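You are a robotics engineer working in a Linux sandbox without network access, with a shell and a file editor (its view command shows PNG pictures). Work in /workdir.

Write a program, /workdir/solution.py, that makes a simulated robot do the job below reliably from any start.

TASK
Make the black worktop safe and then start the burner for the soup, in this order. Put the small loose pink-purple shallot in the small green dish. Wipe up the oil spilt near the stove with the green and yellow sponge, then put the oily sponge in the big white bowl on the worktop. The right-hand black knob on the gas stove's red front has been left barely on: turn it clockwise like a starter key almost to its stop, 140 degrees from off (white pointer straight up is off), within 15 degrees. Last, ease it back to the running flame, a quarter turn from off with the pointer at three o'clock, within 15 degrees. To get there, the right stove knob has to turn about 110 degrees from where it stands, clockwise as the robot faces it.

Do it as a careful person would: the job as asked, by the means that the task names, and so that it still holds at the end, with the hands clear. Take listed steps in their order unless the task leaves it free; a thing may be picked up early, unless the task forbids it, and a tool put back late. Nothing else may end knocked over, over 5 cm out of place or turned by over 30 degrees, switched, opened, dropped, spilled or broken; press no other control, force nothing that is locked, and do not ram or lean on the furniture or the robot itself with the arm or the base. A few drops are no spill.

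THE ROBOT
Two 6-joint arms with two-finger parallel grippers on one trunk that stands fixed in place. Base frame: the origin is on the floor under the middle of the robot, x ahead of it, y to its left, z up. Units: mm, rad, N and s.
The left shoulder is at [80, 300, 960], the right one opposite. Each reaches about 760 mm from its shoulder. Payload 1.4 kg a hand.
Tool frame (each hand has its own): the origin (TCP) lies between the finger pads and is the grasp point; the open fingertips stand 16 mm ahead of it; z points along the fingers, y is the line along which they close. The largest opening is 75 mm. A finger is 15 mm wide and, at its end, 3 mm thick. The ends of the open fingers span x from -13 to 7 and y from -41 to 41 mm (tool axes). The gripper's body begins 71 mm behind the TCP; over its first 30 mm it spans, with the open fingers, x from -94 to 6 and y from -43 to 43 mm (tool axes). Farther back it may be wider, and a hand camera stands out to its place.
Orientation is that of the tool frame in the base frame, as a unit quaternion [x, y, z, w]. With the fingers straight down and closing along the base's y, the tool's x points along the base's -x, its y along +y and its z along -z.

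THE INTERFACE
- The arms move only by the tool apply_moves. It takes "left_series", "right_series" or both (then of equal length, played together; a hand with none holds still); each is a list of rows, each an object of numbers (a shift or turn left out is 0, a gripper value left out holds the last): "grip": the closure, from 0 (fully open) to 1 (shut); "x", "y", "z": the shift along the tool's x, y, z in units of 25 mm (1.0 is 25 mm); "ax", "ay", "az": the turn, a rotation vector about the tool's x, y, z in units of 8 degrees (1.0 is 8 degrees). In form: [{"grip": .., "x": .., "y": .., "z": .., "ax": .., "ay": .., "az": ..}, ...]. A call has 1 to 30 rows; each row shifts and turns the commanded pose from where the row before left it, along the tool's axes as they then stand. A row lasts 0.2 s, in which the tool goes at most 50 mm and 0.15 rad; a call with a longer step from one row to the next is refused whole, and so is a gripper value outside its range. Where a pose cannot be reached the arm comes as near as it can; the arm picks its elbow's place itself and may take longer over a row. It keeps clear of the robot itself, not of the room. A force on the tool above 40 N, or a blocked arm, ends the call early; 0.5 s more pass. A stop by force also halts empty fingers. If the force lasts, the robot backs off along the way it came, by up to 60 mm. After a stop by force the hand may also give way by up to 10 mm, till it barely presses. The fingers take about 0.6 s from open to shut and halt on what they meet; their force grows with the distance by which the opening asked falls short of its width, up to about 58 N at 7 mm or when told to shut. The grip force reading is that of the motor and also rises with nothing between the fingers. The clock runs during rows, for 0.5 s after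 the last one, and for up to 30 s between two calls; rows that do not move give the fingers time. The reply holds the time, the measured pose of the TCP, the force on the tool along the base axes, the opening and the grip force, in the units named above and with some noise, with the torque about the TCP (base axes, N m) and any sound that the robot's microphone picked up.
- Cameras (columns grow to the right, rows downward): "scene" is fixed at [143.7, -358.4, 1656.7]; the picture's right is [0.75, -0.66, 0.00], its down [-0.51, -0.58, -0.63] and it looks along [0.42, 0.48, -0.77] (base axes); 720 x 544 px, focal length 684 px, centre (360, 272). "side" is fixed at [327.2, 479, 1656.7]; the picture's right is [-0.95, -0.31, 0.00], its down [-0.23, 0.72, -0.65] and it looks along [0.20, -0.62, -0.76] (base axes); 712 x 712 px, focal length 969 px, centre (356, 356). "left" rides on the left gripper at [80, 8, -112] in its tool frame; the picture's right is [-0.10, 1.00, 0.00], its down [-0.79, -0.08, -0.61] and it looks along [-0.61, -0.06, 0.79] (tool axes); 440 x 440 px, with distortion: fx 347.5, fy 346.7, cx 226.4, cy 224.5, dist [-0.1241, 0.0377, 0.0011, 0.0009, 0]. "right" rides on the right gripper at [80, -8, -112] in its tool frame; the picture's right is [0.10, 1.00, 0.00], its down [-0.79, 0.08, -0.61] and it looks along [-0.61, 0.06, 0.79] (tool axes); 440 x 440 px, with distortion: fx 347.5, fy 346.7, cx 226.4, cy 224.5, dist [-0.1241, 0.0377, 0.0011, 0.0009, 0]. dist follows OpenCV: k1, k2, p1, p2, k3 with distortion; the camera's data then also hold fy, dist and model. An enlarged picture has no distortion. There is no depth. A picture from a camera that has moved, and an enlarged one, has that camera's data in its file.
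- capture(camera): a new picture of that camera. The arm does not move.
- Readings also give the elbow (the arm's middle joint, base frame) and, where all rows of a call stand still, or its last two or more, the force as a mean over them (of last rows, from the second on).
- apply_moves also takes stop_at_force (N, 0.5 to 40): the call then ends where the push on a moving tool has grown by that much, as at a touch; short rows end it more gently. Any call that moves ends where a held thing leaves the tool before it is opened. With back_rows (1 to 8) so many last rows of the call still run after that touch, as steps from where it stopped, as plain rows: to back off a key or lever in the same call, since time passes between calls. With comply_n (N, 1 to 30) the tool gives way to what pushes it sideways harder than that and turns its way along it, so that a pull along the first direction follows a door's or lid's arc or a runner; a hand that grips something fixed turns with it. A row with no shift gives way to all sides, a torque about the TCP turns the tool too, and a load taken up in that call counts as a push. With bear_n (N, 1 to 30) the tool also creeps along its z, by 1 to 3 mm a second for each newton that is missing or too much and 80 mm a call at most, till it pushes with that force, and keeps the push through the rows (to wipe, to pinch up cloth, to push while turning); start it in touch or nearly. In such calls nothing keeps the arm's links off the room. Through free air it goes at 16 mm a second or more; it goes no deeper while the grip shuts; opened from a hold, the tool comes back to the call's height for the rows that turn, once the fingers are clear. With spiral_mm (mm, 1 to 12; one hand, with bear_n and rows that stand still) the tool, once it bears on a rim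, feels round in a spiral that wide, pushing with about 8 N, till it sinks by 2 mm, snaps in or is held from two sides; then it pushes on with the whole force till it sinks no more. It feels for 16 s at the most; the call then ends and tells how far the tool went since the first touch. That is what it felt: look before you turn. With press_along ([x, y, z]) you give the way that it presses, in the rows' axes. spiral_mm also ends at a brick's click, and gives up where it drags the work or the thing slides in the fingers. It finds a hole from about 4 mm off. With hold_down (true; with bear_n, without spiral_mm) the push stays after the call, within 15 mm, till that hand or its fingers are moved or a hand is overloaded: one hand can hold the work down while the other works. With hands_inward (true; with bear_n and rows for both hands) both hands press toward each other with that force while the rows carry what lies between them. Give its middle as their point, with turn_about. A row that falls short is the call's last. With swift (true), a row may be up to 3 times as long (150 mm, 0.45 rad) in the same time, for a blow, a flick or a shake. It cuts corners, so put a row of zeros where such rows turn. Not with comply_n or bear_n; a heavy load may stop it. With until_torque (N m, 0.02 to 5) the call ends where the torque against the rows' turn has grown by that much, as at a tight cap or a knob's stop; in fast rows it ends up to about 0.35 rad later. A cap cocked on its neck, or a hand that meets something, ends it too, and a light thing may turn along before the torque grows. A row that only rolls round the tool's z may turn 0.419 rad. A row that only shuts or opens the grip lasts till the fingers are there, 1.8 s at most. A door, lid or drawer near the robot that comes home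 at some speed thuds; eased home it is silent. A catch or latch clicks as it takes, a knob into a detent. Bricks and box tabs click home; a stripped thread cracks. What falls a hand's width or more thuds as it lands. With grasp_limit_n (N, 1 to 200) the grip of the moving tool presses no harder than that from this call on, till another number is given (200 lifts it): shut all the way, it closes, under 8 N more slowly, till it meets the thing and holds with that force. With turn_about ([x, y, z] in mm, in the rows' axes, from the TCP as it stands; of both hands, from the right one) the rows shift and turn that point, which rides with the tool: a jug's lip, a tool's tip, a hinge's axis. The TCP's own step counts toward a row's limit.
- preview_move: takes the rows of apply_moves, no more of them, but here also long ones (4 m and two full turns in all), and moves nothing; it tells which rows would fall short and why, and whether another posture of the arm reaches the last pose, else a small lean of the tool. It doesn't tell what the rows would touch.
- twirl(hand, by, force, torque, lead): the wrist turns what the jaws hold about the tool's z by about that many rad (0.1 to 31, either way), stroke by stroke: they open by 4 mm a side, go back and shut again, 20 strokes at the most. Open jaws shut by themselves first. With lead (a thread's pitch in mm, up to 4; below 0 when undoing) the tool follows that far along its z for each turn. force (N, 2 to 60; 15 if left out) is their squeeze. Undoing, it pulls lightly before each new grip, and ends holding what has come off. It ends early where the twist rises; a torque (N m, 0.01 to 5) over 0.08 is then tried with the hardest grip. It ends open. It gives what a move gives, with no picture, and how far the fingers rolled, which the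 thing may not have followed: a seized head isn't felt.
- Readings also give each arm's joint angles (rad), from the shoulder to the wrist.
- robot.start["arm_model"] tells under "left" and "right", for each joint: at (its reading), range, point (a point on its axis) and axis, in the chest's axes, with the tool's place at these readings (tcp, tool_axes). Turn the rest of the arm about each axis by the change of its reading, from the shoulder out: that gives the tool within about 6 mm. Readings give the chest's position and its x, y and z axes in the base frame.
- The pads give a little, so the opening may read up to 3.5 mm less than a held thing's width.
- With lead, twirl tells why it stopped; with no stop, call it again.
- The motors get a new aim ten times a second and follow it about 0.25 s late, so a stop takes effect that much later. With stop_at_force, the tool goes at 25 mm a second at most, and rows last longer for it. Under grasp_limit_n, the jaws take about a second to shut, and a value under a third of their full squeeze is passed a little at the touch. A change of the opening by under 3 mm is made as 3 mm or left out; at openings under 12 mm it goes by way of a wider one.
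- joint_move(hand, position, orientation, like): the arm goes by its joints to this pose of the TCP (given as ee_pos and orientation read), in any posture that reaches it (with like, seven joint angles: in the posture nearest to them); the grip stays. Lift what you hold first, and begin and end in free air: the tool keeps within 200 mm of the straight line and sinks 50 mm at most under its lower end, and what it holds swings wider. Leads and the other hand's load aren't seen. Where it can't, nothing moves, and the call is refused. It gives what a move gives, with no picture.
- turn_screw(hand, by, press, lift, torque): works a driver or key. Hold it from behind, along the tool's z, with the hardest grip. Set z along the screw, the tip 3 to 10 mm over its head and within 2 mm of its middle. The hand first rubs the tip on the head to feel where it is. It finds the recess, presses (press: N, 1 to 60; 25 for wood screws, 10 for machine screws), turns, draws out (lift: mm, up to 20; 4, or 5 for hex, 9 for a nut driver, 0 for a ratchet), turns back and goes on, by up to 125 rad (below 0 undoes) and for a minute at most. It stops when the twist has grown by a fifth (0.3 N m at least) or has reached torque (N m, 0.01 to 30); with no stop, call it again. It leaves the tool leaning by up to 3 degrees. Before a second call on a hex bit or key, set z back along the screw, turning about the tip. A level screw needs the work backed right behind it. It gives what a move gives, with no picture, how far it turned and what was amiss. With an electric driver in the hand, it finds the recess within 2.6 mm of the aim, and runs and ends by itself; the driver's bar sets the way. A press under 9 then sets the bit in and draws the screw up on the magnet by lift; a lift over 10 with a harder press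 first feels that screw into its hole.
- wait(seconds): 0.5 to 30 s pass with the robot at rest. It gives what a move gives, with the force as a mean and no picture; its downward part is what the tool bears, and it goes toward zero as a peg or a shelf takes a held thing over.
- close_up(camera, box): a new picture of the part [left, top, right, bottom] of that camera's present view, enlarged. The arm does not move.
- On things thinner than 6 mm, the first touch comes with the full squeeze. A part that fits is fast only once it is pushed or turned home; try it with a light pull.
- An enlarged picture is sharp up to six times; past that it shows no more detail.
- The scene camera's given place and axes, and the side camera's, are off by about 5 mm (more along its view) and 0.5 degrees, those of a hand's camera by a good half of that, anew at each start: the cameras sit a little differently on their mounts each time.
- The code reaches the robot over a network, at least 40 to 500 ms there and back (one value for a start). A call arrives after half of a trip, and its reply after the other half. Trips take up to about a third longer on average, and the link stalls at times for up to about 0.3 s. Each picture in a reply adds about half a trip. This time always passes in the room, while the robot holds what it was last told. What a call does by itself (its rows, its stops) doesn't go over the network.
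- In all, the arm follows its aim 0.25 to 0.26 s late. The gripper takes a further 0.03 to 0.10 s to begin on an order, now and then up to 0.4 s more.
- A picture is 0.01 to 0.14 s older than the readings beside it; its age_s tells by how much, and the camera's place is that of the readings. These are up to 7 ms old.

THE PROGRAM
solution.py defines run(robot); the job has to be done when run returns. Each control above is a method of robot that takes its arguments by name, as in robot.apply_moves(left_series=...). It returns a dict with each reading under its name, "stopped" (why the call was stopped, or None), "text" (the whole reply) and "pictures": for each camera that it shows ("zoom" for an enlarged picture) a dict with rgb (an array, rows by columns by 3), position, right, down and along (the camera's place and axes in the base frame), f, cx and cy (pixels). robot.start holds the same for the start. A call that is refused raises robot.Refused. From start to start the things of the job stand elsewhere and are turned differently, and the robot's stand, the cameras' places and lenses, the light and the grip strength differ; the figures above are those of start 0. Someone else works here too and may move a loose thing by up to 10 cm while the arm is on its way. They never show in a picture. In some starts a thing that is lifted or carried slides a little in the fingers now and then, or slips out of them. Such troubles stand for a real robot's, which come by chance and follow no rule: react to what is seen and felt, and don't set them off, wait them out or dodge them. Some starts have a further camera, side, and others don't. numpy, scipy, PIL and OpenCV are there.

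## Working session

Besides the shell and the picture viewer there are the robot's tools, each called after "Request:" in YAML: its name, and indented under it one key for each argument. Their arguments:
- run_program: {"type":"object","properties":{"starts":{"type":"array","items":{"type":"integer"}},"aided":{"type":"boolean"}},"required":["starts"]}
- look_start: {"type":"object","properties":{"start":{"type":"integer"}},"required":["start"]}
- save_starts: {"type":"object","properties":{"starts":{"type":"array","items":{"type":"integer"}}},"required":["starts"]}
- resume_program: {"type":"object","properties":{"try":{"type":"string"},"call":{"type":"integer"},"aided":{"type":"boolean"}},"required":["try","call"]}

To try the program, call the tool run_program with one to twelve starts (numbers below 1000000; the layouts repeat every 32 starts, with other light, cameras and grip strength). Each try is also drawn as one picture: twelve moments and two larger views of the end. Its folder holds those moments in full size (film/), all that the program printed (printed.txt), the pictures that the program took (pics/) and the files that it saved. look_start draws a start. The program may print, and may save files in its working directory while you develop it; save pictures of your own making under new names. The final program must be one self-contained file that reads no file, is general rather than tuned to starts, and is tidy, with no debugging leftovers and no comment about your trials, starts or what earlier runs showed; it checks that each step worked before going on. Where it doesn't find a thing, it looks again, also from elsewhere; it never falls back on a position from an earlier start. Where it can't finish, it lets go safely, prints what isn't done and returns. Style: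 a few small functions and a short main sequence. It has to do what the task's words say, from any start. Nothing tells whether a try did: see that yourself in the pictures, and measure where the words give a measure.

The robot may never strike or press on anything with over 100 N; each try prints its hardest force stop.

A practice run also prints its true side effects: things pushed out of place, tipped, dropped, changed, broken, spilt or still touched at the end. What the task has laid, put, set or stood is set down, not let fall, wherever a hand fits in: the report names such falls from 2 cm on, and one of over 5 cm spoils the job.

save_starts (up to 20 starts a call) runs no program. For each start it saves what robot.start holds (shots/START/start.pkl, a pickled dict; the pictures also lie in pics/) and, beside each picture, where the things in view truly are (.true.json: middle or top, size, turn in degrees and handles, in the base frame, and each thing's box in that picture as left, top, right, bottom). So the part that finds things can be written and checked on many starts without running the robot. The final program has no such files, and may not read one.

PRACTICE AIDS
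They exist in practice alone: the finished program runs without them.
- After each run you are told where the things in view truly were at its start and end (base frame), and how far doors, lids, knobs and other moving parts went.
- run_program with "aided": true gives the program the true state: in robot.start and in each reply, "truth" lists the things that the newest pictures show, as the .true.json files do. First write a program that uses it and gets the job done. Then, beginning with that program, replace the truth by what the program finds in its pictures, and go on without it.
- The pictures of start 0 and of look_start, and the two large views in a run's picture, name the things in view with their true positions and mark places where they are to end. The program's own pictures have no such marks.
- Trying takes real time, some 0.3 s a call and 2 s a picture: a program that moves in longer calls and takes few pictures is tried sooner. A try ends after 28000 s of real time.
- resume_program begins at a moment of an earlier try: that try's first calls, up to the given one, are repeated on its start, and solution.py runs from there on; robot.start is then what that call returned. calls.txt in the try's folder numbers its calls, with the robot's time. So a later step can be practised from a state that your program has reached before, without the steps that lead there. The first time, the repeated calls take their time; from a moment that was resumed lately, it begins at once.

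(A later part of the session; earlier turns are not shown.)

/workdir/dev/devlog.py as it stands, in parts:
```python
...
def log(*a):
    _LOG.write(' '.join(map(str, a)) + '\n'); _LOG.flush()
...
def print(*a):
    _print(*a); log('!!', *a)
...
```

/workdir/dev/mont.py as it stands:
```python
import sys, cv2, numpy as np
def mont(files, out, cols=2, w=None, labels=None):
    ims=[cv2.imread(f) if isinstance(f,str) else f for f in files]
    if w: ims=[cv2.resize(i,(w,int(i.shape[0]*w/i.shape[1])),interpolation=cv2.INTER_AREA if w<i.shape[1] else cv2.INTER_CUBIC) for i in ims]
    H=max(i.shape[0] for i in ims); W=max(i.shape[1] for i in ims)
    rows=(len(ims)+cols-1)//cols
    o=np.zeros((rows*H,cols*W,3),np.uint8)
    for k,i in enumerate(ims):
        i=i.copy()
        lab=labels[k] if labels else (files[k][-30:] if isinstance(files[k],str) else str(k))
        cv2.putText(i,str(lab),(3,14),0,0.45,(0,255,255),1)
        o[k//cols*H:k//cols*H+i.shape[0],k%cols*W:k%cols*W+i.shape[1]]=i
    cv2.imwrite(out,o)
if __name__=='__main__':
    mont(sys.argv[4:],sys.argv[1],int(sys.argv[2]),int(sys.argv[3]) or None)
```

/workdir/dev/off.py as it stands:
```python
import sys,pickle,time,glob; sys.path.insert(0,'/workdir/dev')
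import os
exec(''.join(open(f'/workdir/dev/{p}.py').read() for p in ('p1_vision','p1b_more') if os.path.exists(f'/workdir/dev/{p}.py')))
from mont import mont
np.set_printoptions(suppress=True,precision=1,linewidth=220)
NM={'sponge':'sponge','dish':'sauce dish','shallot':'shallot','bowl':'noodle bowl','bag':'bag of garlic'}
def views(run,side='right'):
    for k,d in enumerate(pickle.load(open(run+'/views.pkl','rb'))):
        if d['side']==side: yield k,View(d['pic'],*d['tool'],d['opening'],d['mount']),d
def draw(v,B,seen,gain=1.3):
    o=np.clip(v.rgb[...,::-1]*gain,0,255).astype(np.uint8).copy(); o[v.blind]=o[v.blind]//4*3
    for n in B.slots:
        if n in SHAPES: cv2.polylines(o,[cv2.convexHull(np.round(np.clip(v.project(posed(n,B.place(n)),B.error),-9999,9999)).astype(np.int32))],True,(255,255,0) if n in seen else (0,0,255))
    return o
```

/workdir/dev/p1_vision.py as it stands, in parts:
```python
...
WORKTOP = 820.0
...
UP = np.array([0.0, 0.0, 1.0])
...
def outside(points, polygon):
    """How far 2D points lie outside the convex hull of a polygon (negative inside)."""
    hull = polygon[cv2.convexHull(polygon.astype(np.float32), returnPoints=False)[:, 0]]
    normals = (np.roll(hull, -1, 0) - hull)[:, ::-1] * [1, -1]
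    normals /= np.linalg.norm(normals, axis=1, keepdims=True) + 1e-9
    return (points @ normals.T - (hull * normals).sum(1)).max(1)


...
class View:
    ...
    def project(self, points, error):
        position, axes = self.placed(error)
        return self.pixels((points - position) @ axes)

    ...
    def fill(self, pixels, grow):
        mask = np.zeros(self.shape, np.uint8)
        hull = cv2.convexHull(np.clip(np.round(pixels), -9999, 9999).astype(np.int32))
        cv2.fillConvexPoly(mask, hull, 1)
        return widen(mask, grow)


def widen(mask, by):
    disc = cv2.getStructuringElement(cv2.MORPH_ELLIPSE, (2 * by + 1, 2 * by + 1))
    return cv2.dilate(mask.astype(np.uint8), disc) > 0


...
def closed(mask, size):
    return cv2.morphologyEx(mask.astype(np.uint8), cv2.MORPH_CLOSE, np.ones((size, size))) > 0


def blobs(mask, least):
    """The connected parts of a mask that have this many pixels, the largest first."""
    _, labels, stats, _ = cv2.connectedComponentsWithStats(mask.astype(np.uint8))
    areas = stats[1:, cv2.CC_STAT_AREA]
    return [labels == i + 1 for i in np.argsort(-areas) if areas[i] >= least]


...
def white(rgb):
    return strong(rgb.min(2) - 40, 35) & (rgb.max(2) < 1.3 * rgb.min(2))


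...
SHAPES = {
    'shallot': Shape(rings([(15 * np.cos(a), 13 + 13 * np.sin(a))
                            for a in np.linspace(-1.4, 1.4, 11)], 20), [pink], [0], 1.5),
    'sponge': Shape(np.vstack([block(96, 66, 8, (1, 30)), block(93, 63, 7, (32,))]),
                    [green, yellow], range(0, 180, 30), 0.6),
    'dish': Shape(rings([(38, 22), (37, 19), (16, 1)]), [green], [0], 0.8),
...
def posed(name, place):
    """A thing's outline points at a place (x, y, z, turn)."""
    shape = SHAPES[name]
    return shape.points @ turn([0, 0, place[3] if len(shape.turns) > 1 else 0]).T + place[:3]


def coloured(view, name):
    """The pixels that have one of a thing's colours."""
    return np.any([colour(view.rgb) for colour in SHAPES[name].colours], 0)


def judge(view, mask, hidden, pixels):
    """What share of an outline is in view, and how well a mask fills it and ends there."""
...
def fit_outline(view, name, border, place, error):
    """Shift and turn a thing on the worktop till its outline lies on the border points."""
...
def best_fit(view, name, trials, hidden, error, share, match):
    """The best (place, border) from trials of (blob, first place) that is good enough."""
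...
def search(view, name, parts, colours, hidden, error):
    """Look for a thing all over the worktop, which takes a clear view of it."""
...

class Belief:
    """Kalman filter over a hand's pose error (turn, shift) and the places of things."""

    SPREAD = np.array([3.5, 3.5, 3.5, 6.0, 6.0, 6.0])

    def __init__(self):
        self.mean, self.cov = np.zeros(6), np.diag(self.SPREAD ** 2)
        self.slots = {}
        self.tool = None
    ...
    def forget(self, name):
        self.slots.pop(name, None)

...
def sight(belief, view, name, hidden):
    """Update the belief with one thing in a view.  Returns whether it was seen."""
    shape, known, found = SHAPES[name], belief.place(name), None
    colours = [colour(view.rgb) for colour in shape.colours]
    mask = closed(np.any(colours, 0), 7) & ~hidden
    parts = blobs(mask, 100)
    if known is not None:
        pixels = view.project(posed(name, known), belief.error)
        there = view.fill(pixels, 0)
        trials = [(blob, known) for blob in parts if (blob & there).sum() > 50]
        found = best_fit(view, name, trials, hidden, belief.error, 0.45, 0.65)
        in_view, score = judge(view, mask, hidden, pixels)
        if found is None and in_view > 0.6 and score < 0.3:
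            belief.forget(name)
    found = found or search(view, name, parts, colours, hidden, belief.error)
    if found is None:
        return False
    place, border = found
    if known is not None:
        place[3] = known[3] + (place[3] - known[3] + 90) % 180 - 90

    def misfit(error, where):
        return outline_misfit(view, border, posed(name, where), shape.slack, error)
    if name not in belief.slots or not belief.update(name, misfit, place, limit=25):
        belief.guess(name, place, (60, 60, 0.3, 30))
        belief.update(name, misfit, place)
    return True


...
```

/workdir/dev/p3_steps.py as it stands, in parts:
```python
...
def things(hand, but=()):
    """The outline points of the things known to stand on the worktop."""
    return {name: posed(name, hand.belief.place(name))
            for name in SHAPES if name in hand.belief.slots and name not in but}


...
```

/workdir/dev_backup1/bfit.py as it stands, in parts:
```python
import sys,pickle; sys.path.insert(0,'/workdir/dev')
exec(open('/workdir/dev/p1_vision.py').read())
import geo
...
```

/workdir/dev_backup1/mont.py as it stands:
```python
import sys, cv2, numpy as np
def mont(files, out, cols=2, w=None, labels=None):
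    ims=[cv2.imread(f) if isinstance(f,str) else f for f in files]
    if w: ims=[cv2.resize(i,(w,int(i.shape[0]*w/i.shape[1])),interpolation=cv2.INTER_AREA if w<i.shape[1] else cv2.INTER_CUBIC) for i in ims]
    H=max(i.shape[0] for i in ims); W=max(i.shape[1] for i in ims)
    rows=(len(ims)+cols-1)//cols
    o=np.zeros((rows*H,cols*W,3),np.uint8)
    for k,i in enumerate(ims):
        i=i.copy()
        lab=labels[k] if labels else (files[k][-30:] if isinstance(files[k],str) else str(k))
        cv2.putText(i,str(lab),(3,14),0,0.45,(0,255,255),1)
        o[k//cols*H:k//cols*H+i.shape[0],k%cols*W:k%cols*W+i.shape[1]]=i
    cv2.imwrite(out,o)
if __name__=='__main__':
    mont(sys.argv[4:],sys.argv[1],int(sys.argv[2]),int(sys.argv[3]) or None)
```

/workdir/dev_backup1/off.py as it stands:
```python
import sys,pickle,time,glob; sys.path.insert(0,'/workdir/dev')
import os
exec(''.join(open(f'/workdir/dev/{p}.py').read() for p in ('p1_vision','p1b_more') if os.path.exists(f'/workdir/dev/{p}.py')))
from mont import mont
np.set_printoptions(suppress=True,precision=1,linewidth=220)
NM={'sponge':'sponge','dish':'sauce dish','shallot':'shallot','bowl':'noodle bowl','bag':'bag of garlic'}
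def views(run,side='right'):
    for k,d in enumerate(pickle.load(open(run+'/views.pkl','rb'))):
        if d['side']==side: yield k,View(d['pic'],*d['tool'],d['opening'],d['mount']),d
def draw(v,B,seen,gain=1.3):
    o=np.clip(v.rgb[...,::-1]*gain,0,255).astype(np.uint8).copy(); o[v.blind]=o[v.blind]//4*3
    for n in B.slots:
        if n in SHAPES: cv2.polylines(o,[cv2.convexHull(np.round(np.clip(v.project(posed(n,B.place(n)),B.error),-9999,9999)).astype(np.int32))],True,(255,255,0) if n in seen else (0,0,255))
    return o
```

Request:
run_program:
  starts: [0,3,2,30]
  aided: true

```text
start 0: the program ran to its end; ended at 432 s after 264 calls; force stops 0; side effects: none; picture: runs/008_start0/film.png
truly, at the start (base frame, mm): shallot middle [527.0, -100.0, 833.0], turned -33.0 degrees; sauce dish middle [645.0, -208.0, 831.0], turned -10.0 degrees; sponge middle [535.0, -196.0, 836.0]; noodle bowl middle [720.0, -50.0, 862.0], turned -90.0 degrees; right stove knob middle [603.0, 190.0, 892.0], turned to 30.0 degrees (shut 0.0, open 150.0); pot holder cloth middle [545.0, 265.0, 821.0], its own corners [[501.0, 367.0, 821.0], [492.0, 167.0, 821.0], [591.0, 163.0, 822.0], [600.0, 362.0, 821.0]], 100% lying open; bag of garlic middle [553.0, -380.0, 860.0], turned -90.0 degrees; lotus seed jar middle [610.0, -462.0, 885.0], turned -71.0 degrees; hand cream tube middle [560.0, -530.0, 935.0], turned -80.0 degrees; stove rag middle [546.0, 537.0, 821.0], its own corners [[479.0, 627.0, 821.0], [514.0, 431.0, 821.0], [612.0, 447.0, 822.0], [577.0, 644.0, 821.0]], 100% lying open; rice sack middle [290.0, -410.0, 597.0], turned -90.0 degrees; fermented tofu jar middle [637.0, -536.0, 870.0], turned -90.0 degrees; candied fruit tin middle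 [730.0, -380.0, 895.0], turned -80.0 degrees; bag of bags middle [449.0, -441.0, 601.0], turned -90.0 degrees; lime soda can middle [550.0, -630.0, 885.0], turned -75.0 degrees; bag of rice crackers middle [731.0, -380.0, 1020.0], turned -80.0 degrees
truly, at the end (base frame, mm): shallot middle [649.0, -203.0, 838.0], turned -45.0 degrees; sauce dish middle [645.0, -208.0, 831.0], turned -10.0 degrees; sponge middle [539.0, -193.0, 836.0]; noodle bowl middle [720.0, -50.0, 862.0], turned -90.0 degrees; right stove knob middle [603.0, 190.0, 892.0], turned to 30.0 degrees (shut 0.0, open 150.0); pot holder cloth middle [545.0, 265.0, 821.0], its own corners [[501.0, 367.0, 821.0], [492.0, 167.0, 821.0], [591.0, 163.0, 822.0], [600.0, 362.0, 821.0]], 100% lying open; bag of garlic middle [553.0, -380.0, 860.0], turned -90.0 degrees; lotus seed jar middle [610.0, -462.0, 885.0], turned -71.0 degrees; hand cream tube middle [560.0, -530.0, 935.0], turned -80.0 degrees; bag of rice crackers middle [731.0, -380.0, 1020.0], turned -80.0 degrees; stove rag middle [546.0, 537.0, 821.0], its own corners [[479.0, 627.0, 821.0], [514.0, 431.0, 821.0], [612.0, 447.0, 822.0], [577.0, 644.0, 821.0]], 100% lying open; candied fruit tin middle [730.0, -380.0, 895.0], turned -80.0 degrees; spatula middle [765.0, -190.0, 968.0], turned -90.0 degrees; spatula middle [775.0, -190.0, 975.0], turned -90.0 degrees; spatula middle [785.0, -190.0, 982.0], turned -90.0 degrees; fermented tofu jar middle [637.0, -536.0, 870.0], turned -90.0 degrees
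truly, parts that move: right stove knob turns from 0 (shut) to 150 (open) degrees: 30 at the start, 30 to 30 on the way, 30 at the end; left stove knob turns from 0 (shut) to 150 (open) degrees: 0 at the start, 0 to 0 on the way, 0 at the end
Trying again, as some oil is left.
Trying again, as the bowl is nowhere to be seen.
Trying again, as the bowl is nowhere to be seen.
Trying again, as the bowl is nowhere to be seen.
Trying again, as the bowl is nowhere to be seen.
Trying again, as the bowl is nowhere to be seen.
Stopped, as the bowl is nowhere to be seen.  Not done: put the sponge in the bowl, start the burner.

start 3: the program ran to its end; ended at 294 s after 166 calls; force stops 0; side effects: none; picture: runs/008_start3/film.png
truly, at the start (base frame, mm): shallot middle [557.0, -167.0, 833.0], turned -78.0 degrees; sauce dish middle [730.0, -200.0, 831.0], turned -90.0 degrees; sponge middle [600.0, -251.0, 836.0]; noodle bowl middle [770.0, -50.0, 862.0], turned -90.0 degrees; right stove knob middle [653.0, 190.0, 892.0], turned to 30.0 degrees (shut 0.0, open 150.0); pot holder cloth middle [595.0, 265.0, 821.0], its own corners [[551.0, 367.0, 821.0], [542.0, 167.0, 821.0], [641.0, 163.0, 822.0], [650.0, 362.0, 821.0]], 100% lying open; bag of garlic middle [603.0, -380.0, 860.0], turned -90.0 degrees; rice sack middle [340.0, -410.0, 597.0], turned -90.0 degrees; lotus seed jar middle [660.0, -462.0, 885.0], turned -71.0 degrees; hand cream tube middle [610.0, -530.0, 935.0], turned -80.0 degrees; stove rag middle [596.0, 537.0, 821.0], its own corners [[529.0, 627.0, 821.0], [564.0, 431.0, 821.0], [662.0, 447.0, 822.0], [627.0, 644.0, 821.0]], 100% lying open; bag of bags middle [499.0, -441.0, 601.0], turned -90.0 degrees; tan hand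 towel middle [286.0, 643.0, 800.0], its own corners [[159.0, 669.0, 714.0], [356.0, 537.0, 713.0], [443.0, 673.0, 824.0], [244.0, 800.0, 823.0]], 64% lying open; fermented tofu jar middle [687.0, -536.0, 870.0], turned -90.0 degrees; lime soda can middle [600.0, -630.0, 885.0], turned -75.0 degrees; candied fruit tin middle [780.0, -380.0, 895.0], turned -80.0 degrees
truly, at the end (base frame, mm): shallot middle [745.0, -203.0, 839.0], turned -84.0 degrees; sauce dish middle [730.0, -201.0, 831.0], turned -90.0 degrees; sponge middle [603.0, -249.0, 836.0]; noodle bowl middle [770.0, -50.0, 862.0], turned -90.0 degrees; right stove knob middle [653.0, 190.0, 892.0], turned to 30.0 degrees (shut 0.0, open 150.0); pot holder cloth middle [595.0, 265.0, 821.0], its own corners [[551.0, 367.0, 821.0], [542.0, 167.0, 821.0], [641.0, 163.0, 822.0], [650.0, 362.0, 821.0]], 100% lying open; bag of garlic middle [603.0, -380.0, 860.0], turned -90.0 degrees; lotus seed jar middle [660.0, -462.0, 885.0], turned -71.0 degrees; hand cream tube middle [610.0, -530.0, 935.0], turned -80.0 degrees; stove rag middle [596.0, 537.0, 821.0], its own corners [[529.0, 627.0, 821.0], [564.0, 431.0, 821.0], [662.0, 447.0, 822.0], [627.0, 644.0, 821.0]], 100% lying open; bag of rice crackers middle [781.0, -380.0, 1020.0], turned -80.0 degrees; rice sack middle [340.0, -410.0, 597.0], turned -90.0 degrees; candied fruit tin middle [780.0, -380.0, 895.0], turned -80.0 degrees; spatula middle [815.0, -190.0, 968.0], turned -90.0 degrees; fermented tofu jar middle [687.0, -536.0, 870.0], turned -90.0 degrees; spatula middle [825.0, -190.0, 975.0], turned -90.0 degrees
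truly, parts that move: right stove knob turns from 0 (shut) to 150 (open) degrees: 30 at the start, 30 to 30 on the way, 30 at the end
Trying again, as some oil is left.
Trying again, as some oil is left.
Trying again, as some oil is left.
Trying again, as some oil is left.
Trying again, as some oil is left.
Stopped, as some oil is left.  Not done: wipe up the oil, put the sponge in the bowl, start the burner.

start 2: the program ran to its end; ended at 468 s after 308 calls; force stops 0; side effects: none; picture: runs/008_start2/film.png
truly, at the start (base frame, mm): shallot middle [609.0, -147.0, 833.0], turned 100.0 degrees; sauce dish middle [730.0, -250.0, 831.0], turned -90.0 degrees; sponge middle [585.0, -239.0, 836.0]; noodle bowl middle [770.0, -100.0, 862.0], turned -90.0 degrees; right stove knob middle [653.0, 140.0, 892.0], turned to 30.0 degrees (shut 0.0, open 150.0); pot holder cloth middle [595.0, 215.0, 821.0], its own corners [[551.0, 317.0, 821.0], [542.0, 117.0, 821.0], [641.0, 113.0, 822.0], [650.0, 312.0, 821.0]], 100% lying open; bag of garlic middle [603.0, -430.0, 860.0], turned -90.0 degrees; stove rag middle [596.0, 487.0, 821.0], its own corners [[529.0, 577.0, 821.0], [564.0, 381.0, 821.0], [662.0, 397.0, 822.0], [627.0, 594.0, 821.0]], 100% lying open; rice sack middle [340.0, -460.0, 597.0], turned -90.0 degrees; tan hand towel middle [286.0, 593.0, 800.0], its own corners [[159.0, 619.0, 714.0], [356.0, 487.0, 713.0], [443.0, 623.0, 824.0], [244.0, 750.0, 823.0]], 64% lying open; lotus seed jar middle [660.0, -512.0, 885.0], turned -71.0 degrees; hand cream tube middle [610.0, -580.0, 935.0], turned -80.0 degrees; bag of bags middle [499.0, -491.0, 601.0], turned -90.0 degrees; left stove knob middle [653.0, 610.0, 892.0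], turned to 0.0 degrees (shut 0.0, open 150.0); candied fruit tin middle [780.0, -430.0, 895.0], turned -80.0 degrees; fermented tofu jar middle [687.0, -586.0, 870.0], turned -90.0 degrees
truly, at the end (base frame, mm): shallot middle [724.0, -249.0, 838.0], turned 99.0 degrees; sauce dish middle [730.0, -250.0, 831.0], turned -90.0 degrees; sponge middle [576.0, -236.0, 836.0]; noodle bowl middle [770.0, -100.0, 862.0], turned -90.0 degrees; right stove knob middle [653.0, 140.0, 892.0], turned to 30.0 degrees (shut 0.0, open 150.0); pot holder cloth middle [595.0, 215.0, 821.0], its own corners [[551.0, 317.0, 821.0], [542.0, 117.0, 821.0], [641.0, 113.0, 822.0], [650.0, 312.0, 821.0]], 100% lying open; bag of garlic middle [603.0, -430.0, 860.0], turned -90.0 degrees; stove rag middle [596.0, 487.0, 821.0], its own corners [[529.0, 577.0, 821.0], [564.0, 381.0, 821.0], [662.0, 397.0, 822.0], [627.0, 594.0, 821.0]], 100% lying open; lotus seed jar middle [660.0, -512.0, 885.0], turned -71.0 degrees; hand cream tube middle [610.0, -580.0, 935.0], turned -80.0 degrees; tan hand towel middle [286.0, 593.0, 800.0], its own corners [[159.0, 619.0, 714.0], [356.0, 487.0, 713.0], [443.0, 623.0, 824.0], [244.0, 750.0, 823.0]], 64% lying open; spatula middle [815.0, -240.0, 968.0], turned -90.0 degrees; bag of rice crackers middle [781.0, -430.0, 1020.0], turned -80.0 degrees; spatula middle [825.0, -240.0, 975.0], turned -90.0 degrees; candied fruit tin middle [780.0, -430.0, 895.0], turned -80.0 degrees; rice sack middle [340.0, -460.0, 597.0], turned -90.0 degrees
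truly, parts that move: right stove knob turns from 0 (shut) to 150 (open) degrees: 30 at the start, 30 to 30 on the way, 30 at the end; left stove knob turns from 0 (shut) to 150 (open) degrees: 0 at the start, 0 to 0 on the way, 0 at the end
Trying again, as some oil is left.
Trying again, as some oil is left.
Trying again, as some oil is left.
Trying again, as the bowl is nowhere to be seen.
Trying again, as the bowl is nowhere to be seen.
Trying again, as the bowl is nowhere to be seen.
Trying again, as the bowl is nowhere to be seen.
Trying again, as the bowl is nowhere to be seen.
Stopped, as the bowl is nowhere to be seen.  Not done: put the sponge in the bowl, start the burner.

start 30: the program ran to its end; ended at 383 s after 266 calls; force stops 0; side effects: none; picture: runs/008_start30/film.png
truly, at the start (base frame, mm): shallot middle [593.0, -193.0, 833.0], turned 144.0 degrees; sauce dish middle [680.0, -250.0, 831.0], turned -90.0 degrees; sponge middle [554.0, -297.0, 836.0]; noodle bowl middle [720.0, -100.0, 862.0], turned -90.0 degrees; right stove knob middle [603.0, 140.0, 892.0], turned to 30.0 degrees (shut 0.0, open 150.0); pot holder cloth middle [545.0, 215.0, 821.0], its own corners [[501.0, 317.0, 821.0], [492.0, 117.0, 821.0], [591.0, 113.0, 822.0], [600.0, 312.0, 821.0]], 100% lying open; bag of garlic middle [553.0, -430.0, 860.0], turned -90.0 degrees; stove rag middle [546.0, 487.0, 821.0], its own corners [[479.0, 577.0, 821.0], [514.0, 381.0, 821.0], [612.0, 397.0, 822.0], [577.0, 594.0, 821.0]], 100% lying open; lotus seed jar middle [610.0, -512.0, 885.0], turned -71.0 degrees; hand cream tube middle [560.0, -580.0, 935.0], turned -80.0 degrees; rice sack middle [290.0, -460.0, 597.0], turned -90.0 degrees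; tan hand towel middle [236.0, 593.0, 800.0], its own corners [[109.0, 619.0, 714.0], [306.0, 487.0, 713.0], [393.0, 623.0, 824.0], [194.0, 750.0, 823.0]], 64% lying open; candied fruit tin middle [730.0, -430.0, 895.0], turned -80.0 degrees; left stove knob middle [603.0, 610.0, 892.0], turned to 0.0 degrees (shut 0.0, open 150.0); fermented tofu jar middle [637.0, -586.0, 870.0], turned -90.0 degrees; bag of bags middle [449.0, -491.0, 601.0], turned -90.0 degrees
truly, at the end (base frame, mm): shallot middle [673.0, -255.0, 838.0], turned 128.0 degrees; sauce dish middle [680.0, -250.0, 831.0], turned -90.0 degrees; sponge middle [554.0, -294.0, 836.0]; noodle bowl middle [720.0, -100.0, 862.0], turned -90.0 degrees; right stove knob middle [603.0, 140.0, 892.0], turned to 30.0 degrees (shut 0.0, open 150.0); pot holder cloth middle [545.0, 215.0, 821.0], its own corners [[501.0, 317.0, 821.0], [492.0, 117.0, 821.0], [591.0, 113.0, 822.0], [600.0, 312.0, 821.0]], 100% lying open; bag of garlic middle [553.0, -430.0, 860.0], turned -90.0 degrees; stove rag middle [546.0, 487.0, 821.0], its own corners [[479.0, 577.0, 821.0], [514.0, 381.0, 821.0], [612.0, 397.0, 822.0], [577.0, 594.0, 821.0]], 100% lying open; lotus seed jar middle [610.0, -512.0, 885.0], turned -71.0 degrees; spatula middle [765.0, -240.0, 968.0], turned -90.0 degrees; hand cream tube middle [560.0, -580.0, 935.0], turned -80.0 degrees; spatula middle [775.0, -240.0, 975.0], turned -90.0 degrees; bag of rice crackers middle [731.0, -430.0, 1020.0], turned -80.0 degrees; candied fruit tin middle [730.0, -430.0, 895.0], turned -80.0 degrees; spatula middle [785.0, -240.0, 982.0], turned -90.0 degrees; utensil pot middle [800.0, -240.0, 905.0], turned -90.0 degrees
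truly, parts that move: right stove knob turns from 0 (shut) to 150 (open) degrees: 30 at the start, 30 to 30 on the way, 30 at the end; left stove knob turns from 0 (shut) to 150 (open) degrees: 0 at the start, 0 to 0 on the way, 0 at the end
Trying again, as some oil is left.
Trying again, as the bowl is nowhere to be seen.
Trying again, as the bowl is nowhere to be seen.
Trying again, as the bowl is nowhere to be seen.
Trying again, as the bowl is nowhere to be seen.
Trying again, as the bowl is nowhere to be seen.
Stopped, as the bowl is nowhere to be seen.  Not done: put the sponge in the bowl, start the burner.
```

```bash
cd /workdir; R=runs/008_start0; grep -A26 -m1 "^> put_sponge_in_bowl" $R/log.txt | grep -v "^  #" | cut -c1-190; grep -B1 "oil cells" runs/008_start3/log.txt | grep -v "^--" | awk '/view/{v=$2} /oil/{printf "%s:%s ", v, $3}'; echo; N=$(grep -A40 -m1 "^> put_sponge_in_bowl" $R/log.txt | grep "view" | head -4 | awk '{printf "%03d ", $2}'); M=$(ls runs/008_start3/oil*.png | sed -n '3,6p'); rm -f dev/m1.png; python3 dev/mont.py dev/m1.png 4 300 $(for n in $N; do echo $R/v$n.jpg; done) $M $(echo $M | sed 's/oil/v/g;s/png/jpg/g')
```

```text
> put_sponge_in_bowl
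> close_in bowl
> find bowl
    view 22 err [ 0.3  2.4  1.6  2.2 -0.3 -4.6] dish[ 646.4 -203.8]d[1.4 4.2]
> look_at [ 640.  -230.   867.4] 402.125 0 -1
    best [ 466.4 -125.7 1062.9] head 7 tilt 30 reach 21 gap 251 True
      TRUTH sponge [ 472 -128 1041]
    view 23 err [ 0.3  2.3  1.5  1.9 -0.2 -4. ] dish[ 646.4 -203.8]d[1.4 4.2]
> look_at [ 640.  -230.   867.4] 462.125 0 -1
    best [ 402.5 -114.8 1082. ] head 7 tilt 35 reach 26 gap 306 True
      TRUTH sponge [ 405 -117 1072]
    view 24 err [ 0.3  2.3  1.5  1.9 -0.2 -3.9] dish[ 646.4 -203.8]d[1.4 4.2]
> look_at [ 570.  -290.   867.4] 462.125 0 -1
    best [ 345.3 -151.5 1082. ] head 1 tilt 35 reach 24 gap 339 True
      TRUTH sponge [ 346 -154 1069]
    view 25 err [ 0.3  2.3  1.5  1.8 -0.2 -3.9] dish[ 646.4 -203.8]d[1.4 4.2] garlic*[ 559.9 -366.3]d[ 6.9 13.7]
> look_at [ 740.  -190.   867.4] 462.125 0 -1
    best [ 480.5  -87.3 1061.9] head 9 tilt 40 reach 36 gap 252 True
      TRUTH sponge [ 480  -90 1047]
    view 26 err [ 0.3  2.2  1.5  1.7 -0.2 -3.6] dish[ 646.4 -203.8]d[1.4 4.2] garlic[ 559.9 -366.3]d[ 6.9 13.7]
> look_at [ 580.  -100.   867.4] 462.125 0 -1
    best [ 321.6  -46.3 1082. ] head 21 tilt 35 reach 25 gap 378 True
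9:919 10:983 11:1316 17:139 18:96 19:57 20:27 21:37 22:10 23:78 24:20 25:5 26:19 27:56 28:22 
```

View /workdir/dev/m1.png

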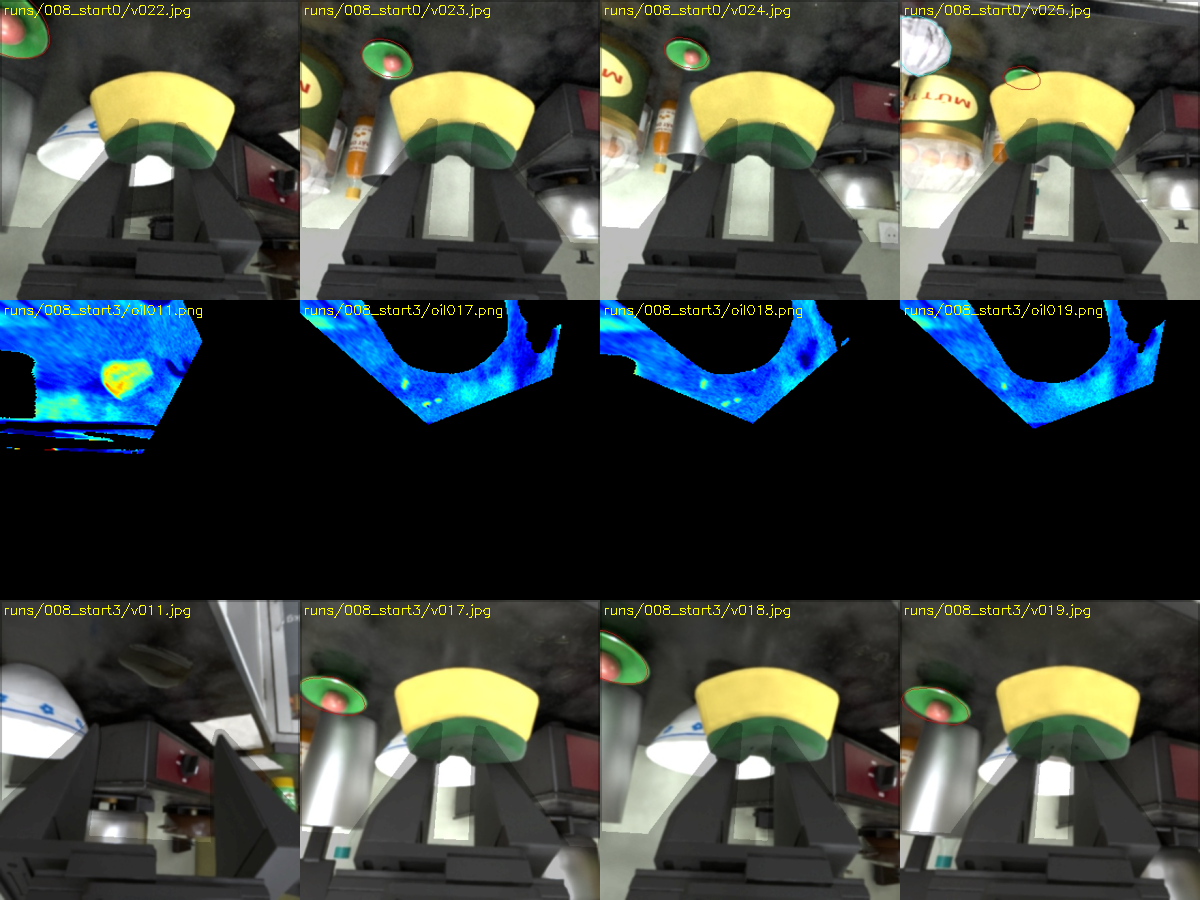

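```bash
cd /workdir; for s in 0 2 30; do grep "view" runs/008_start$s/log.txt | awk '{b=($0~/bowl/)?1:0; if(p&&!b) printf "%s ", $2; p=b}'; echo; done; grep -v "^  #\|TRUTH" runs/008_start0/log.txt | sed -n '1,62p' | cut -c1-210
```

```text
> look_at [ 640. -230.  820.] 400
    best [ 472.6 -250.3 1032.1] head 7 tilt 30 reach 31 gap 999 True
    view 0 err [ 0.7  1.7  0.2  0.1 -0.  -2.4] sponge*[ 540.3 -196.8    5.8]d[ 5.3 -0.8] dish*[ 649.5 -210.1]d[ 4.5 -2.1] shallot*[ 530.2 -100.7]d[ 3.2 -0.7]
> look_at [700. -60. 820.] 400
    best [ 525.4 -125.5 1016.6] head 21 tilt 35 reach 38 gap 147 True
    view 1 err [ 0.5  1.9  1.1 -0.1 -1.1 -3. ] sponge[ 539.5 -193.7    7.1]d[4.5 2.3] dish*[ 649.1 -204.4]d[4.1 3.6] shallot[527.5 -97.5]d[0.5 2.5]
> put_shallot_in_dish
> close_in shallot
    best [523.6 -99.2 840.4] head 23 tilt 30 reach 66 gap 18 True
    view 2 err [ 1.6  1.3  1.9 -0.1 -1.4 -4.5] sponge[ 540.6 -189.8    7.6]d[5.6 6.2] dish*[ 650.7 -199.8]d[5.7 8.2] shallot*[528.2 -92.3]d[1.2 7.7]
    view 3 err [ 1.5  1.5  2.  -0.  -1.4 -3.9] sponge[ 540.3 -189.7    7.6]d[5.3 6.3] dish[ 650.4 -199.6]d[5.4 8.4] shallot*[527.8 -92.2]d[0.8 7.8]
    view 4 err [ 1.6  1.6  1.9 -0.  -1.4 -2.8] sponge[ 540.3 -189.4    7.4]d[5.3 6.6] dish[ 650.2 -199.7]d[5.2 8.3] shallot*[528.1 -91.7]d[1.1 8.3]
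> take shallot 15
> close_in dish
    best [ 644.2 -200.7  854.1] head 10 tilt 35 reach 31 gap 26 True
    view 5 err [ 1.5  1.7  0.6  1.4  0.1 -4.1] sponge[ 538.9 -191.5    6.2]d[3.9 4.5] dish*[ 648.  -204.2]d[3.  3.8]
    view 6 err [ 1.4  1.8  0.9  1.2  0.4 -4.8] sponge[ 538.9 -191.9    6.3]d[3.9 4.1] dish*[ 648.  -204.3]d[3.  3.7]
    view 7 err [ 1.3  1.8  0.9  1.3  0.4 -4.1] sponge[ 538.9 -191.9    6.3]d[3.9 4.1] dish*[ 647.9 -204.4]d[2.9 3.6]
    view 8 err [ 1.2  1.6  0.8  1.3  0.5 -4.1] sponge[ 538.9 -192.1    6.3]d[3.9 3.9] dish*[ 648.  -204.6]d[3.  3.4]
> withdraw 40 900
> lies_in shallot dish 20
> look_at [ 648.  -204.6  830. ] 280
    best [ 568.6 -217.5  961.4] head 9 tilt 30 reach 39 gap 94 True
    view 9 err [ 1.2  1.8  0.9  1.1  0.5 -4.3] sponge[ 539.  -192.1    6.3]d[4.  3.9] dish*[ 648.1 -204.6]d[3.1 3.4]
< lies_in True
> wipe_up_oil
> find_oil
> look_at [585.   0. 820.] 290 0 0
    best [508.8 -43.6 958.1] head 30 tilt 30 reach 38 gap 121 True
    view 10 err [ 1.1  1.7  0.8  0.9  0.4 -3.7] sponge[ 539.  -192.1    6.3]d[4.  3.9] dish[ 648.1 -204.6]d[3.1 3.4]
    oil cells 1297
> look_at [567.4  13.2 820. ] 290 -5 0
    best [488.9 -26.3 958.1] head 27 tilt 30 reach 39 gap 134 True
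    view 11 err [ 1.1  1.7  0.8  0.9  0.4 -3.6] sponge[ 539.  -192.1    6.3]d[4.  3.9] dish[ 648.1 -204.6]d[3.1 3.4]
    oil cells 1299
> look_at [567.4  13.2 820. ] 290 25 0
    best [519.2 -60.2 958.1] head 57 tilt 30 reach 31 gap 117 True
    view 12 err [ 1.1  1.7  0.8  0.9  0.4 -3.4] sponge[ 539.  -192.1    6.3]d[4.  3.9] dish[ 648.1 -204.6]d[3.1 3.4]
    oil cells 1079
> take_sponge
> find sponge
    view 13 err [ 1.1  1.7  0.8  0.9  0.4 -3.4] sponge[ 539.  -192.1    6.3]d[4.  3.9] dish[ 648.1 -204.6]d[3.1 3.4]
> look_at [ 539.  -192.1  841. ] 323.0 0 0
    best [ 458.5 -210.2 1018.3] head 13 tilt 20 reach 21 gap 154 True
    view 14 err [ 1.7  2.3  0.9  0.7  1.3 -1.5] sponge*[ 539.  -192.8    6.2]d[4.  3.2] dish*[ 647.9 -205.2]d[2.9 2.8]
    best [ 529.1 -193.9  841. ] head 6 tilt 50 reach 70 gap 59 True
> close_in sponge
    best [ 529.1 -193.9  841. ] head 6 tilt 50 reach 70 gap 59 True
    view 15 err [ 0.5  2.6  1.   1.5 -0.5 -5.3] sponge*[ 538.5 -191.9    6.2]d[3.5 4.1] dish[ 647.2 -204.1]d[2.2 3.9]
    view 16 err [ 0.4  2.5  1.5  1.7 -0.7 -5.7] sponge*[ 538.3 -191.7    6.3]d[3.3 4.3] dish[ 647.1 -203.6]d[2.1 4.4]
    view 17 err [ 0.3  2.5  1.7  2.9 -0.4 -5.9] sponge*[ 537.6 -191.9    6.2]d[2.6 4.1] dish[ 646.4 -203.8]d[1.4 4.2]
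> take sponge 18
> wipe
    best [558.1  57.6 841.7] head 21 tilt 50 reach 69 gap 199 True
> look_at [568.2  13.5 820. ] 290 -15 1
    best [527.7 -92.3 951.6] head 17 tilt 25 reach 32 gap 142 True
    view 18 err [ 0.3  2.4  1.6  2.5 -0.3 -5.1] dish[ 646.4 -203.8]d[1.4 4.2]
    oil cells 183
> look_at [568.2  13.5 820. ] 290 5 1
    best [ 557.4 -106.4  945.1] head 37 tilt 30 reach 36 gap 115 True
    view 19 err [ 0.3  2.4  1.6  2.4 -0.3 -5. ] dish[ 646.4 -203.8]d[1.4 4.2]
    oil cells 162
```

```bash
cd /workdir; rm -f dev/m1.png; python3 dev/mont.py dev/m1.png 4 300 $(for s in 0 2 3 30; do echo runs/008_start$s/v000.jpg; done; for s in 0 2 3 30; do echo runs/008_start$s/v001.jpg; done); grep -c "bowl\*" runs/008_start*/log.txt
```

```text
runs/008_start0/log.txt:0
runs/008_start2/log.txt:0
runs/008_start3/log.txt:0
runs/008_start30/log.txt:0
```

View /workdir/dev/m1.png

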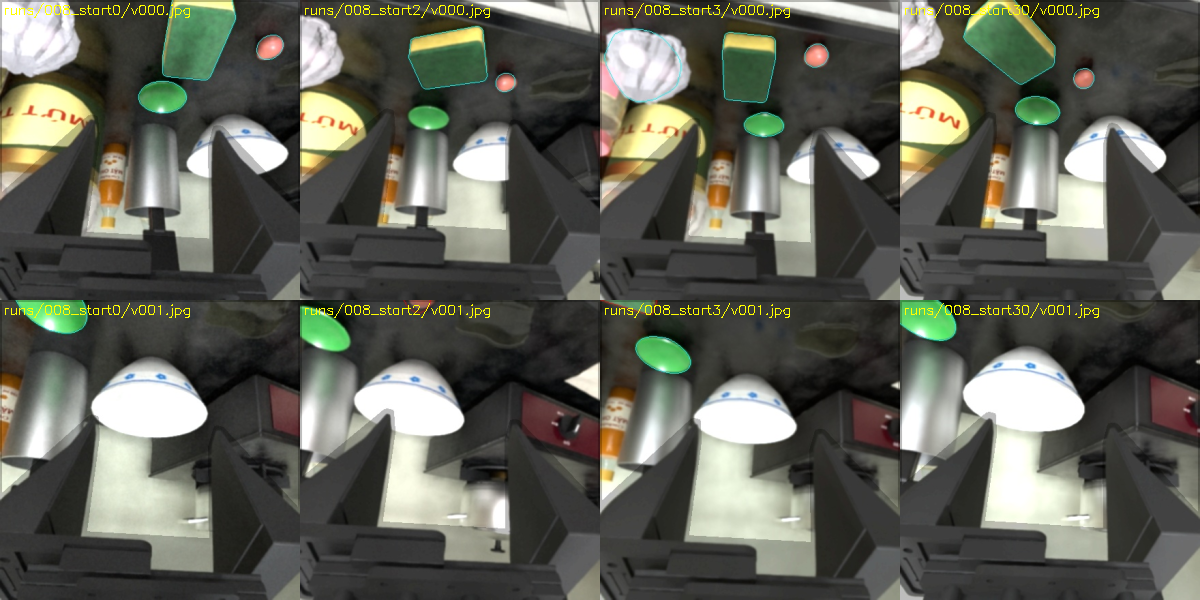

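```bash
cd /workdir; cat > dev/t8.py <<'EOF'
exec(open('/workdir/dev/off.py').read())
ims=[]
for s in (0,2,3,30):
    for k,v,d in views(f'runs/008_start{s}'):
        if k!=1: continue
        m=closed(white(v.rgb),7)&~v.blind
        o=np.clip(v.rgb[...,::-1],0,255).astype(np.uint8).copy()
        for i,b in enumerate(blobs(m,100)): cv2.drawContours(o,cv2.findContours(b.astype(np.uint8),0,1)[0],-1,[(0,0,255),(0,255,0),(255,0,255),(0,255,255)][i%4])
        P=v.project(posed('bowl',np.r_[d['truth']['noodle bowl']['centre'][:2],820,0]),d['after']); cv2.polylines(o,[cv2.convexHull(P.astype(np.int32))],True,(255,255,0))
        ims.append(o[30:290,40:340]); c=P.mean(0).astype(int); print(s,[v.rgb[c[1]+j,c[0]].astype(int).tolist() for j in (-65,-45,-25,25)],v.rgb[280,180].astype(int), judge(v,m,v.blind,P))
mont(ims,'/workdir/dev/m1.png',4,300)
EOF
rm -f dev/m1.png; python3 dev/t8.py
```

```text
0 [[46, 47, 44], [88, 88, 87], [190, 192, 188], [245, 254, 264]] [177 183 165] (np.float64(1.0127552868295615), np.float64(0.4025875249023211))
2 [[47, 47, 45], [88, 88, 85], [179, 182, 187], [263, 247, 251]] [185 186 169] (np.float64(0.9538439002411656), np.float64(0.5206572173677437))
3 [[48, 48, 44], [73, 73, 71], [171, 174, 170], [229, 256, 279]] [185 192 173] (np.float64(1.0051714506998837), np.float64(0.5955873599071023))
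30 [[48, 48, 45], [115, 116, 114], [205, 209, 206], [242, 252, 264]] [210 216 198] (np.float64(1.0032457498999636), np.float64(0.24991412226756893))
```

View /workdir/dev/m1.png

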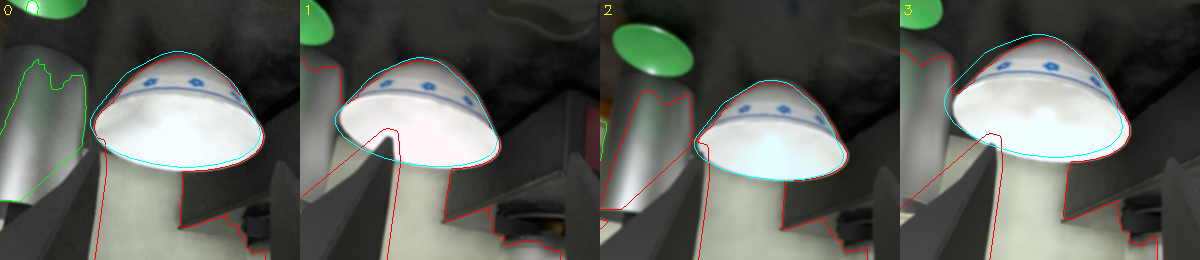

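```bash
cd /workdir; python3 - <<'EOF'
p='/workdir/dev/p1_vision.py'; s=open(p).read()
a=s.index("class Belief:")
s=s[:a]+'''def edges_near(view, pixels, hidden, reach):
    """Points near an outline where it gets darker outward, and how many of 60 are in view."""
    hull = cv2.convexHull(pixels.astype(np.float32))[:, 0]
    hull = np.vstack([hull, hull[:1]])
    run = np.r_[0, np.cumsum(np.linalg.norm(np.diff(hull, axis=0), axis=1))]
    ring = np.transpose([np.interp(np.arange(60) * run[-1] / 60, run, side) for side in hull.T])
    outward = (ring - ring.mean(0)) / np.linalg.norm(ring - ring.mean(0), axis=1, keepdims=True)
    lines = ring[:, None] + np.arange(-reach - 1, reach + 2)[:, None] * outward[:, None]
    light = np.where(hidden, np.nan, np.log(view.rgb.mean(2) + 30))
    light = cv2.remap(light, lines.astype(np.float32), None, cv2.INTER_LINEAR, borderValue=np.nan)
    steps = np.nan_to_num(light[:, :-2] - light[:, 2:])
    shown = ~np.isnan(light[:, reach - 2:reach + 5]).any(1)
    return lines[np.arange(60), steps.argmax(1) + 1][shown & (steps.max(1) > 0.05)], shown.sum()


def trace_bowl(view, known, hidden, error):
    """The bowl's (place, border), found by its edges since it may stand before pale things."""
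    points, pale = SHAPES['bowl'].points - 50 * UP, white(view.rgb) & ~hidden
    grid = np.mgrid[520:900:15, -400:200:15, WORKTOP + 50:WORKTOP + 51].reshape(3, -1).T
    inner, outer = (map_coordinates(pale * 1.0, view.project(
        grid[:, None] + scale * points[::3], error).T[::-1], order=0).mean(0) for scale in (0.8, 1.4))
    trials = [(grid[i] - 50 * UP, 45) for i in np.argsort(0.8 * outer - inner)[:3] if inner[i] > 0.55]
    for place, least in ([] if known is None else [(known[:3], 30)]) + trials:
        def outline(place):
            return view.project(posed('bowl', place), error)
        for reach in (12, 8, 4, 3):
            border, shown = edges_near(view, outline(place), hidden, reach)
            if len(border) < 0.6 * least:
                break
            place = place + least_squares(lambda v: np.r_[outside(border, outline(place + v)), v / 30],
                                          np.zeros(3), loss='cauchy', f_scale=2, max_nfev=8).x
        else:
            border = border[abs(outside(border, outline(place))) < 2.5]
            inside = view.fill(outline(place), 0) & ~hidden
            if (shown >= least and len(border) > 0.75 * shown and pale[inside].mean() > 0.75
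                    and abs(place[2] - WORKTOP) < 40):
                return fit_outline(view, 'bowl', border, np.r_[place[:2], WORKTOP, 0], error), border
    return None


'''+s[a:]
old=s[s.index("    if known is not None:\n        pixels = view.project(posed(name, known)"):s.index("    if found is None:\n        return False")]
s=s.replace(old,'''    if name == 'bowl':
        found = trace_bowl(view, known, hidden, error)
    if known is not None and found is None:
        pixels = view.project(posed(name, known), error)
        there = view.fill(pixels, 0)
        trials = [(blob, known) for blob in parts if (blob & there).sum() > 50]
        found = name != 'bowl' and best_fit(view, name, trials, hidden, error, 0.45, 0.65) or None
        in_view, score = judge(view, mask, hidden, pixels)
        if found is None and in_view > 0.6 and score < 0.3:
            belief.forget(name)
    if name != 'bowl':
        found = found or search(view, name, parts, colours, hidden, error)
''')
s=s.replace("    shape, known, found = SHAPES[name], belief.place(name), None\n","    shape, known, error, found = SHAPES[name], belief.place(name), belief.error, None\n")
open(p,'w').write(s)
EOF
cat > dev/t9.py <<'EOF'
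exec(open('/workdir/dev/off.py').read())
ims=[]
for run in sys.argv[1:]:
    out=[]; t=time.time(); n=0
    for k,v,d in views(run):
        if k>24: break
        T=d['truth'].get('noodle bowl'); e=d.get('after',d['error']); n+=1
        hidden=v.blind|widen(coloured(v,'sponge'),3)
        P=v.project(posed('bowl',np.r_[T['centre'][:2],820,0]),e); sh=edges_near(v,P,hidden,3)[1]
        r=[trace_bowl(v,kn,hidden,e) for kn in (None,np.r_[T['centre'][:2],820,0]+[6,-6,0,0])]
        f=lambda r:'-' if r is None else '%d,%d'%tuple(r[0][:2]-T['centre'][:2])
        if sh>20 or any(r): out.append(f'{k}({sh}) {f(r[0])} {f(r[1])}')
        if (sh>=45 and r[0] is None) or (sh>=34 and r[1] is None) or any(q is not None and np.linalg.norm(q[0][:2]-T['centre'][:2])>25 for q in r):
            o=draw(v,Belief(),[],1.0); cv2.polylines(o,[cv2.convexHull(P.astype(np.int32))],True,(255,255,0))
            for q in edges_near(v,P,hidden,8)[0]: cv2.circle(o,tuple(map(int,q)),1,(0,0,255),-1)
            ims.append(o); out[-1]+='!'
    print(run[5:],'%.2fs'%((time.time()-t)/n),' | '.join(out))
if ims: mont(ims[:8],'/workdir/dev/m1.png',4,300)
EOF
rm -f dev/m1.png; python3 dev/t9.py runs/008_start{0,2,3,30} runs/006_start{2,26,29} runs/005_start0
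```

```text
008_start0 0.14s 0(44) 0,-4 0,-4 | 1(58) 1,4 1,4 | 2(33) - 3,11 | 9(35) - 0,2 | 10(42) - 3,8 | 11(30) - 4,8 | 14(39) - 3,2 | 15(47) - 2,4! | 16(43) - -! | 17(22) - - | 19(27) - - | 21(27) - - | 22(27) - -
008_start2 0.13s 0(34) - 2,0 | 1(54) -4,2 -4,2 | 2(54) -4,2 -4,3 | 3(46) 2,-7 2,-6 | 4(43) - -1,5 | 7(37) - -! | 8(27) - - | 9(24) - - | 10(29) - - | 12(40) - -3,0 | 15(34) - 0,0
008_start3 0.13s 0(40) - -13,8 | 1(56) -5,2 -5,2 | 2(26) - - | 8(32) - 0,-1 | 9(32) - -2,4 | 10(46) -3,4 -2,4 | 11(23) - - | 12(23) - - | 13(33) - 0,-1 | 14(22) - - | 18(26) - - | 20(28) - - | 22(26) - - | 24(26) - -
008_start30 0.14s 0(46) -3,6 -3,6 | 1(57) 0,8 0,8 | 2(48) - -1,0! | 8(28) - - | 10(31) - -6,6 | 13(25) - - | 14(47) 0,-1 0,-1 | 15(54) -2,6 -2,7 | 16(39) 78,90 78,90! | 18(25) - - | 20(24) - - | 21(24) - -
006_start2 0.16s 1(28) - - | 2(40) - 3,-2 | 6(30) - 3,16 | 7(28) - - | 8(27) - -
006_start26 0.15s 1(33) - 8,8 | 2(33) - - | 8(34) - -8,10
006_start29 0.16s 1(45) -1,21 -1,21 | 2(39) - -1,18 | 4(39) - -! | 5(24) - -
005_start0 0.15s 0(25) - - | 1(42) - 1,7 | 2(59) 0,0 0,0 | 3(27) - - | 4(27) - - | 7(31) - 6,5 | 13(57) 0,1 0,1 | 14(50) - 5,3! | 15(43) - -! | 17(28) - - | 18(33) - -17,-13 | 21(24) - - | 22(22) - - | 23(45) - 1,3!
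```

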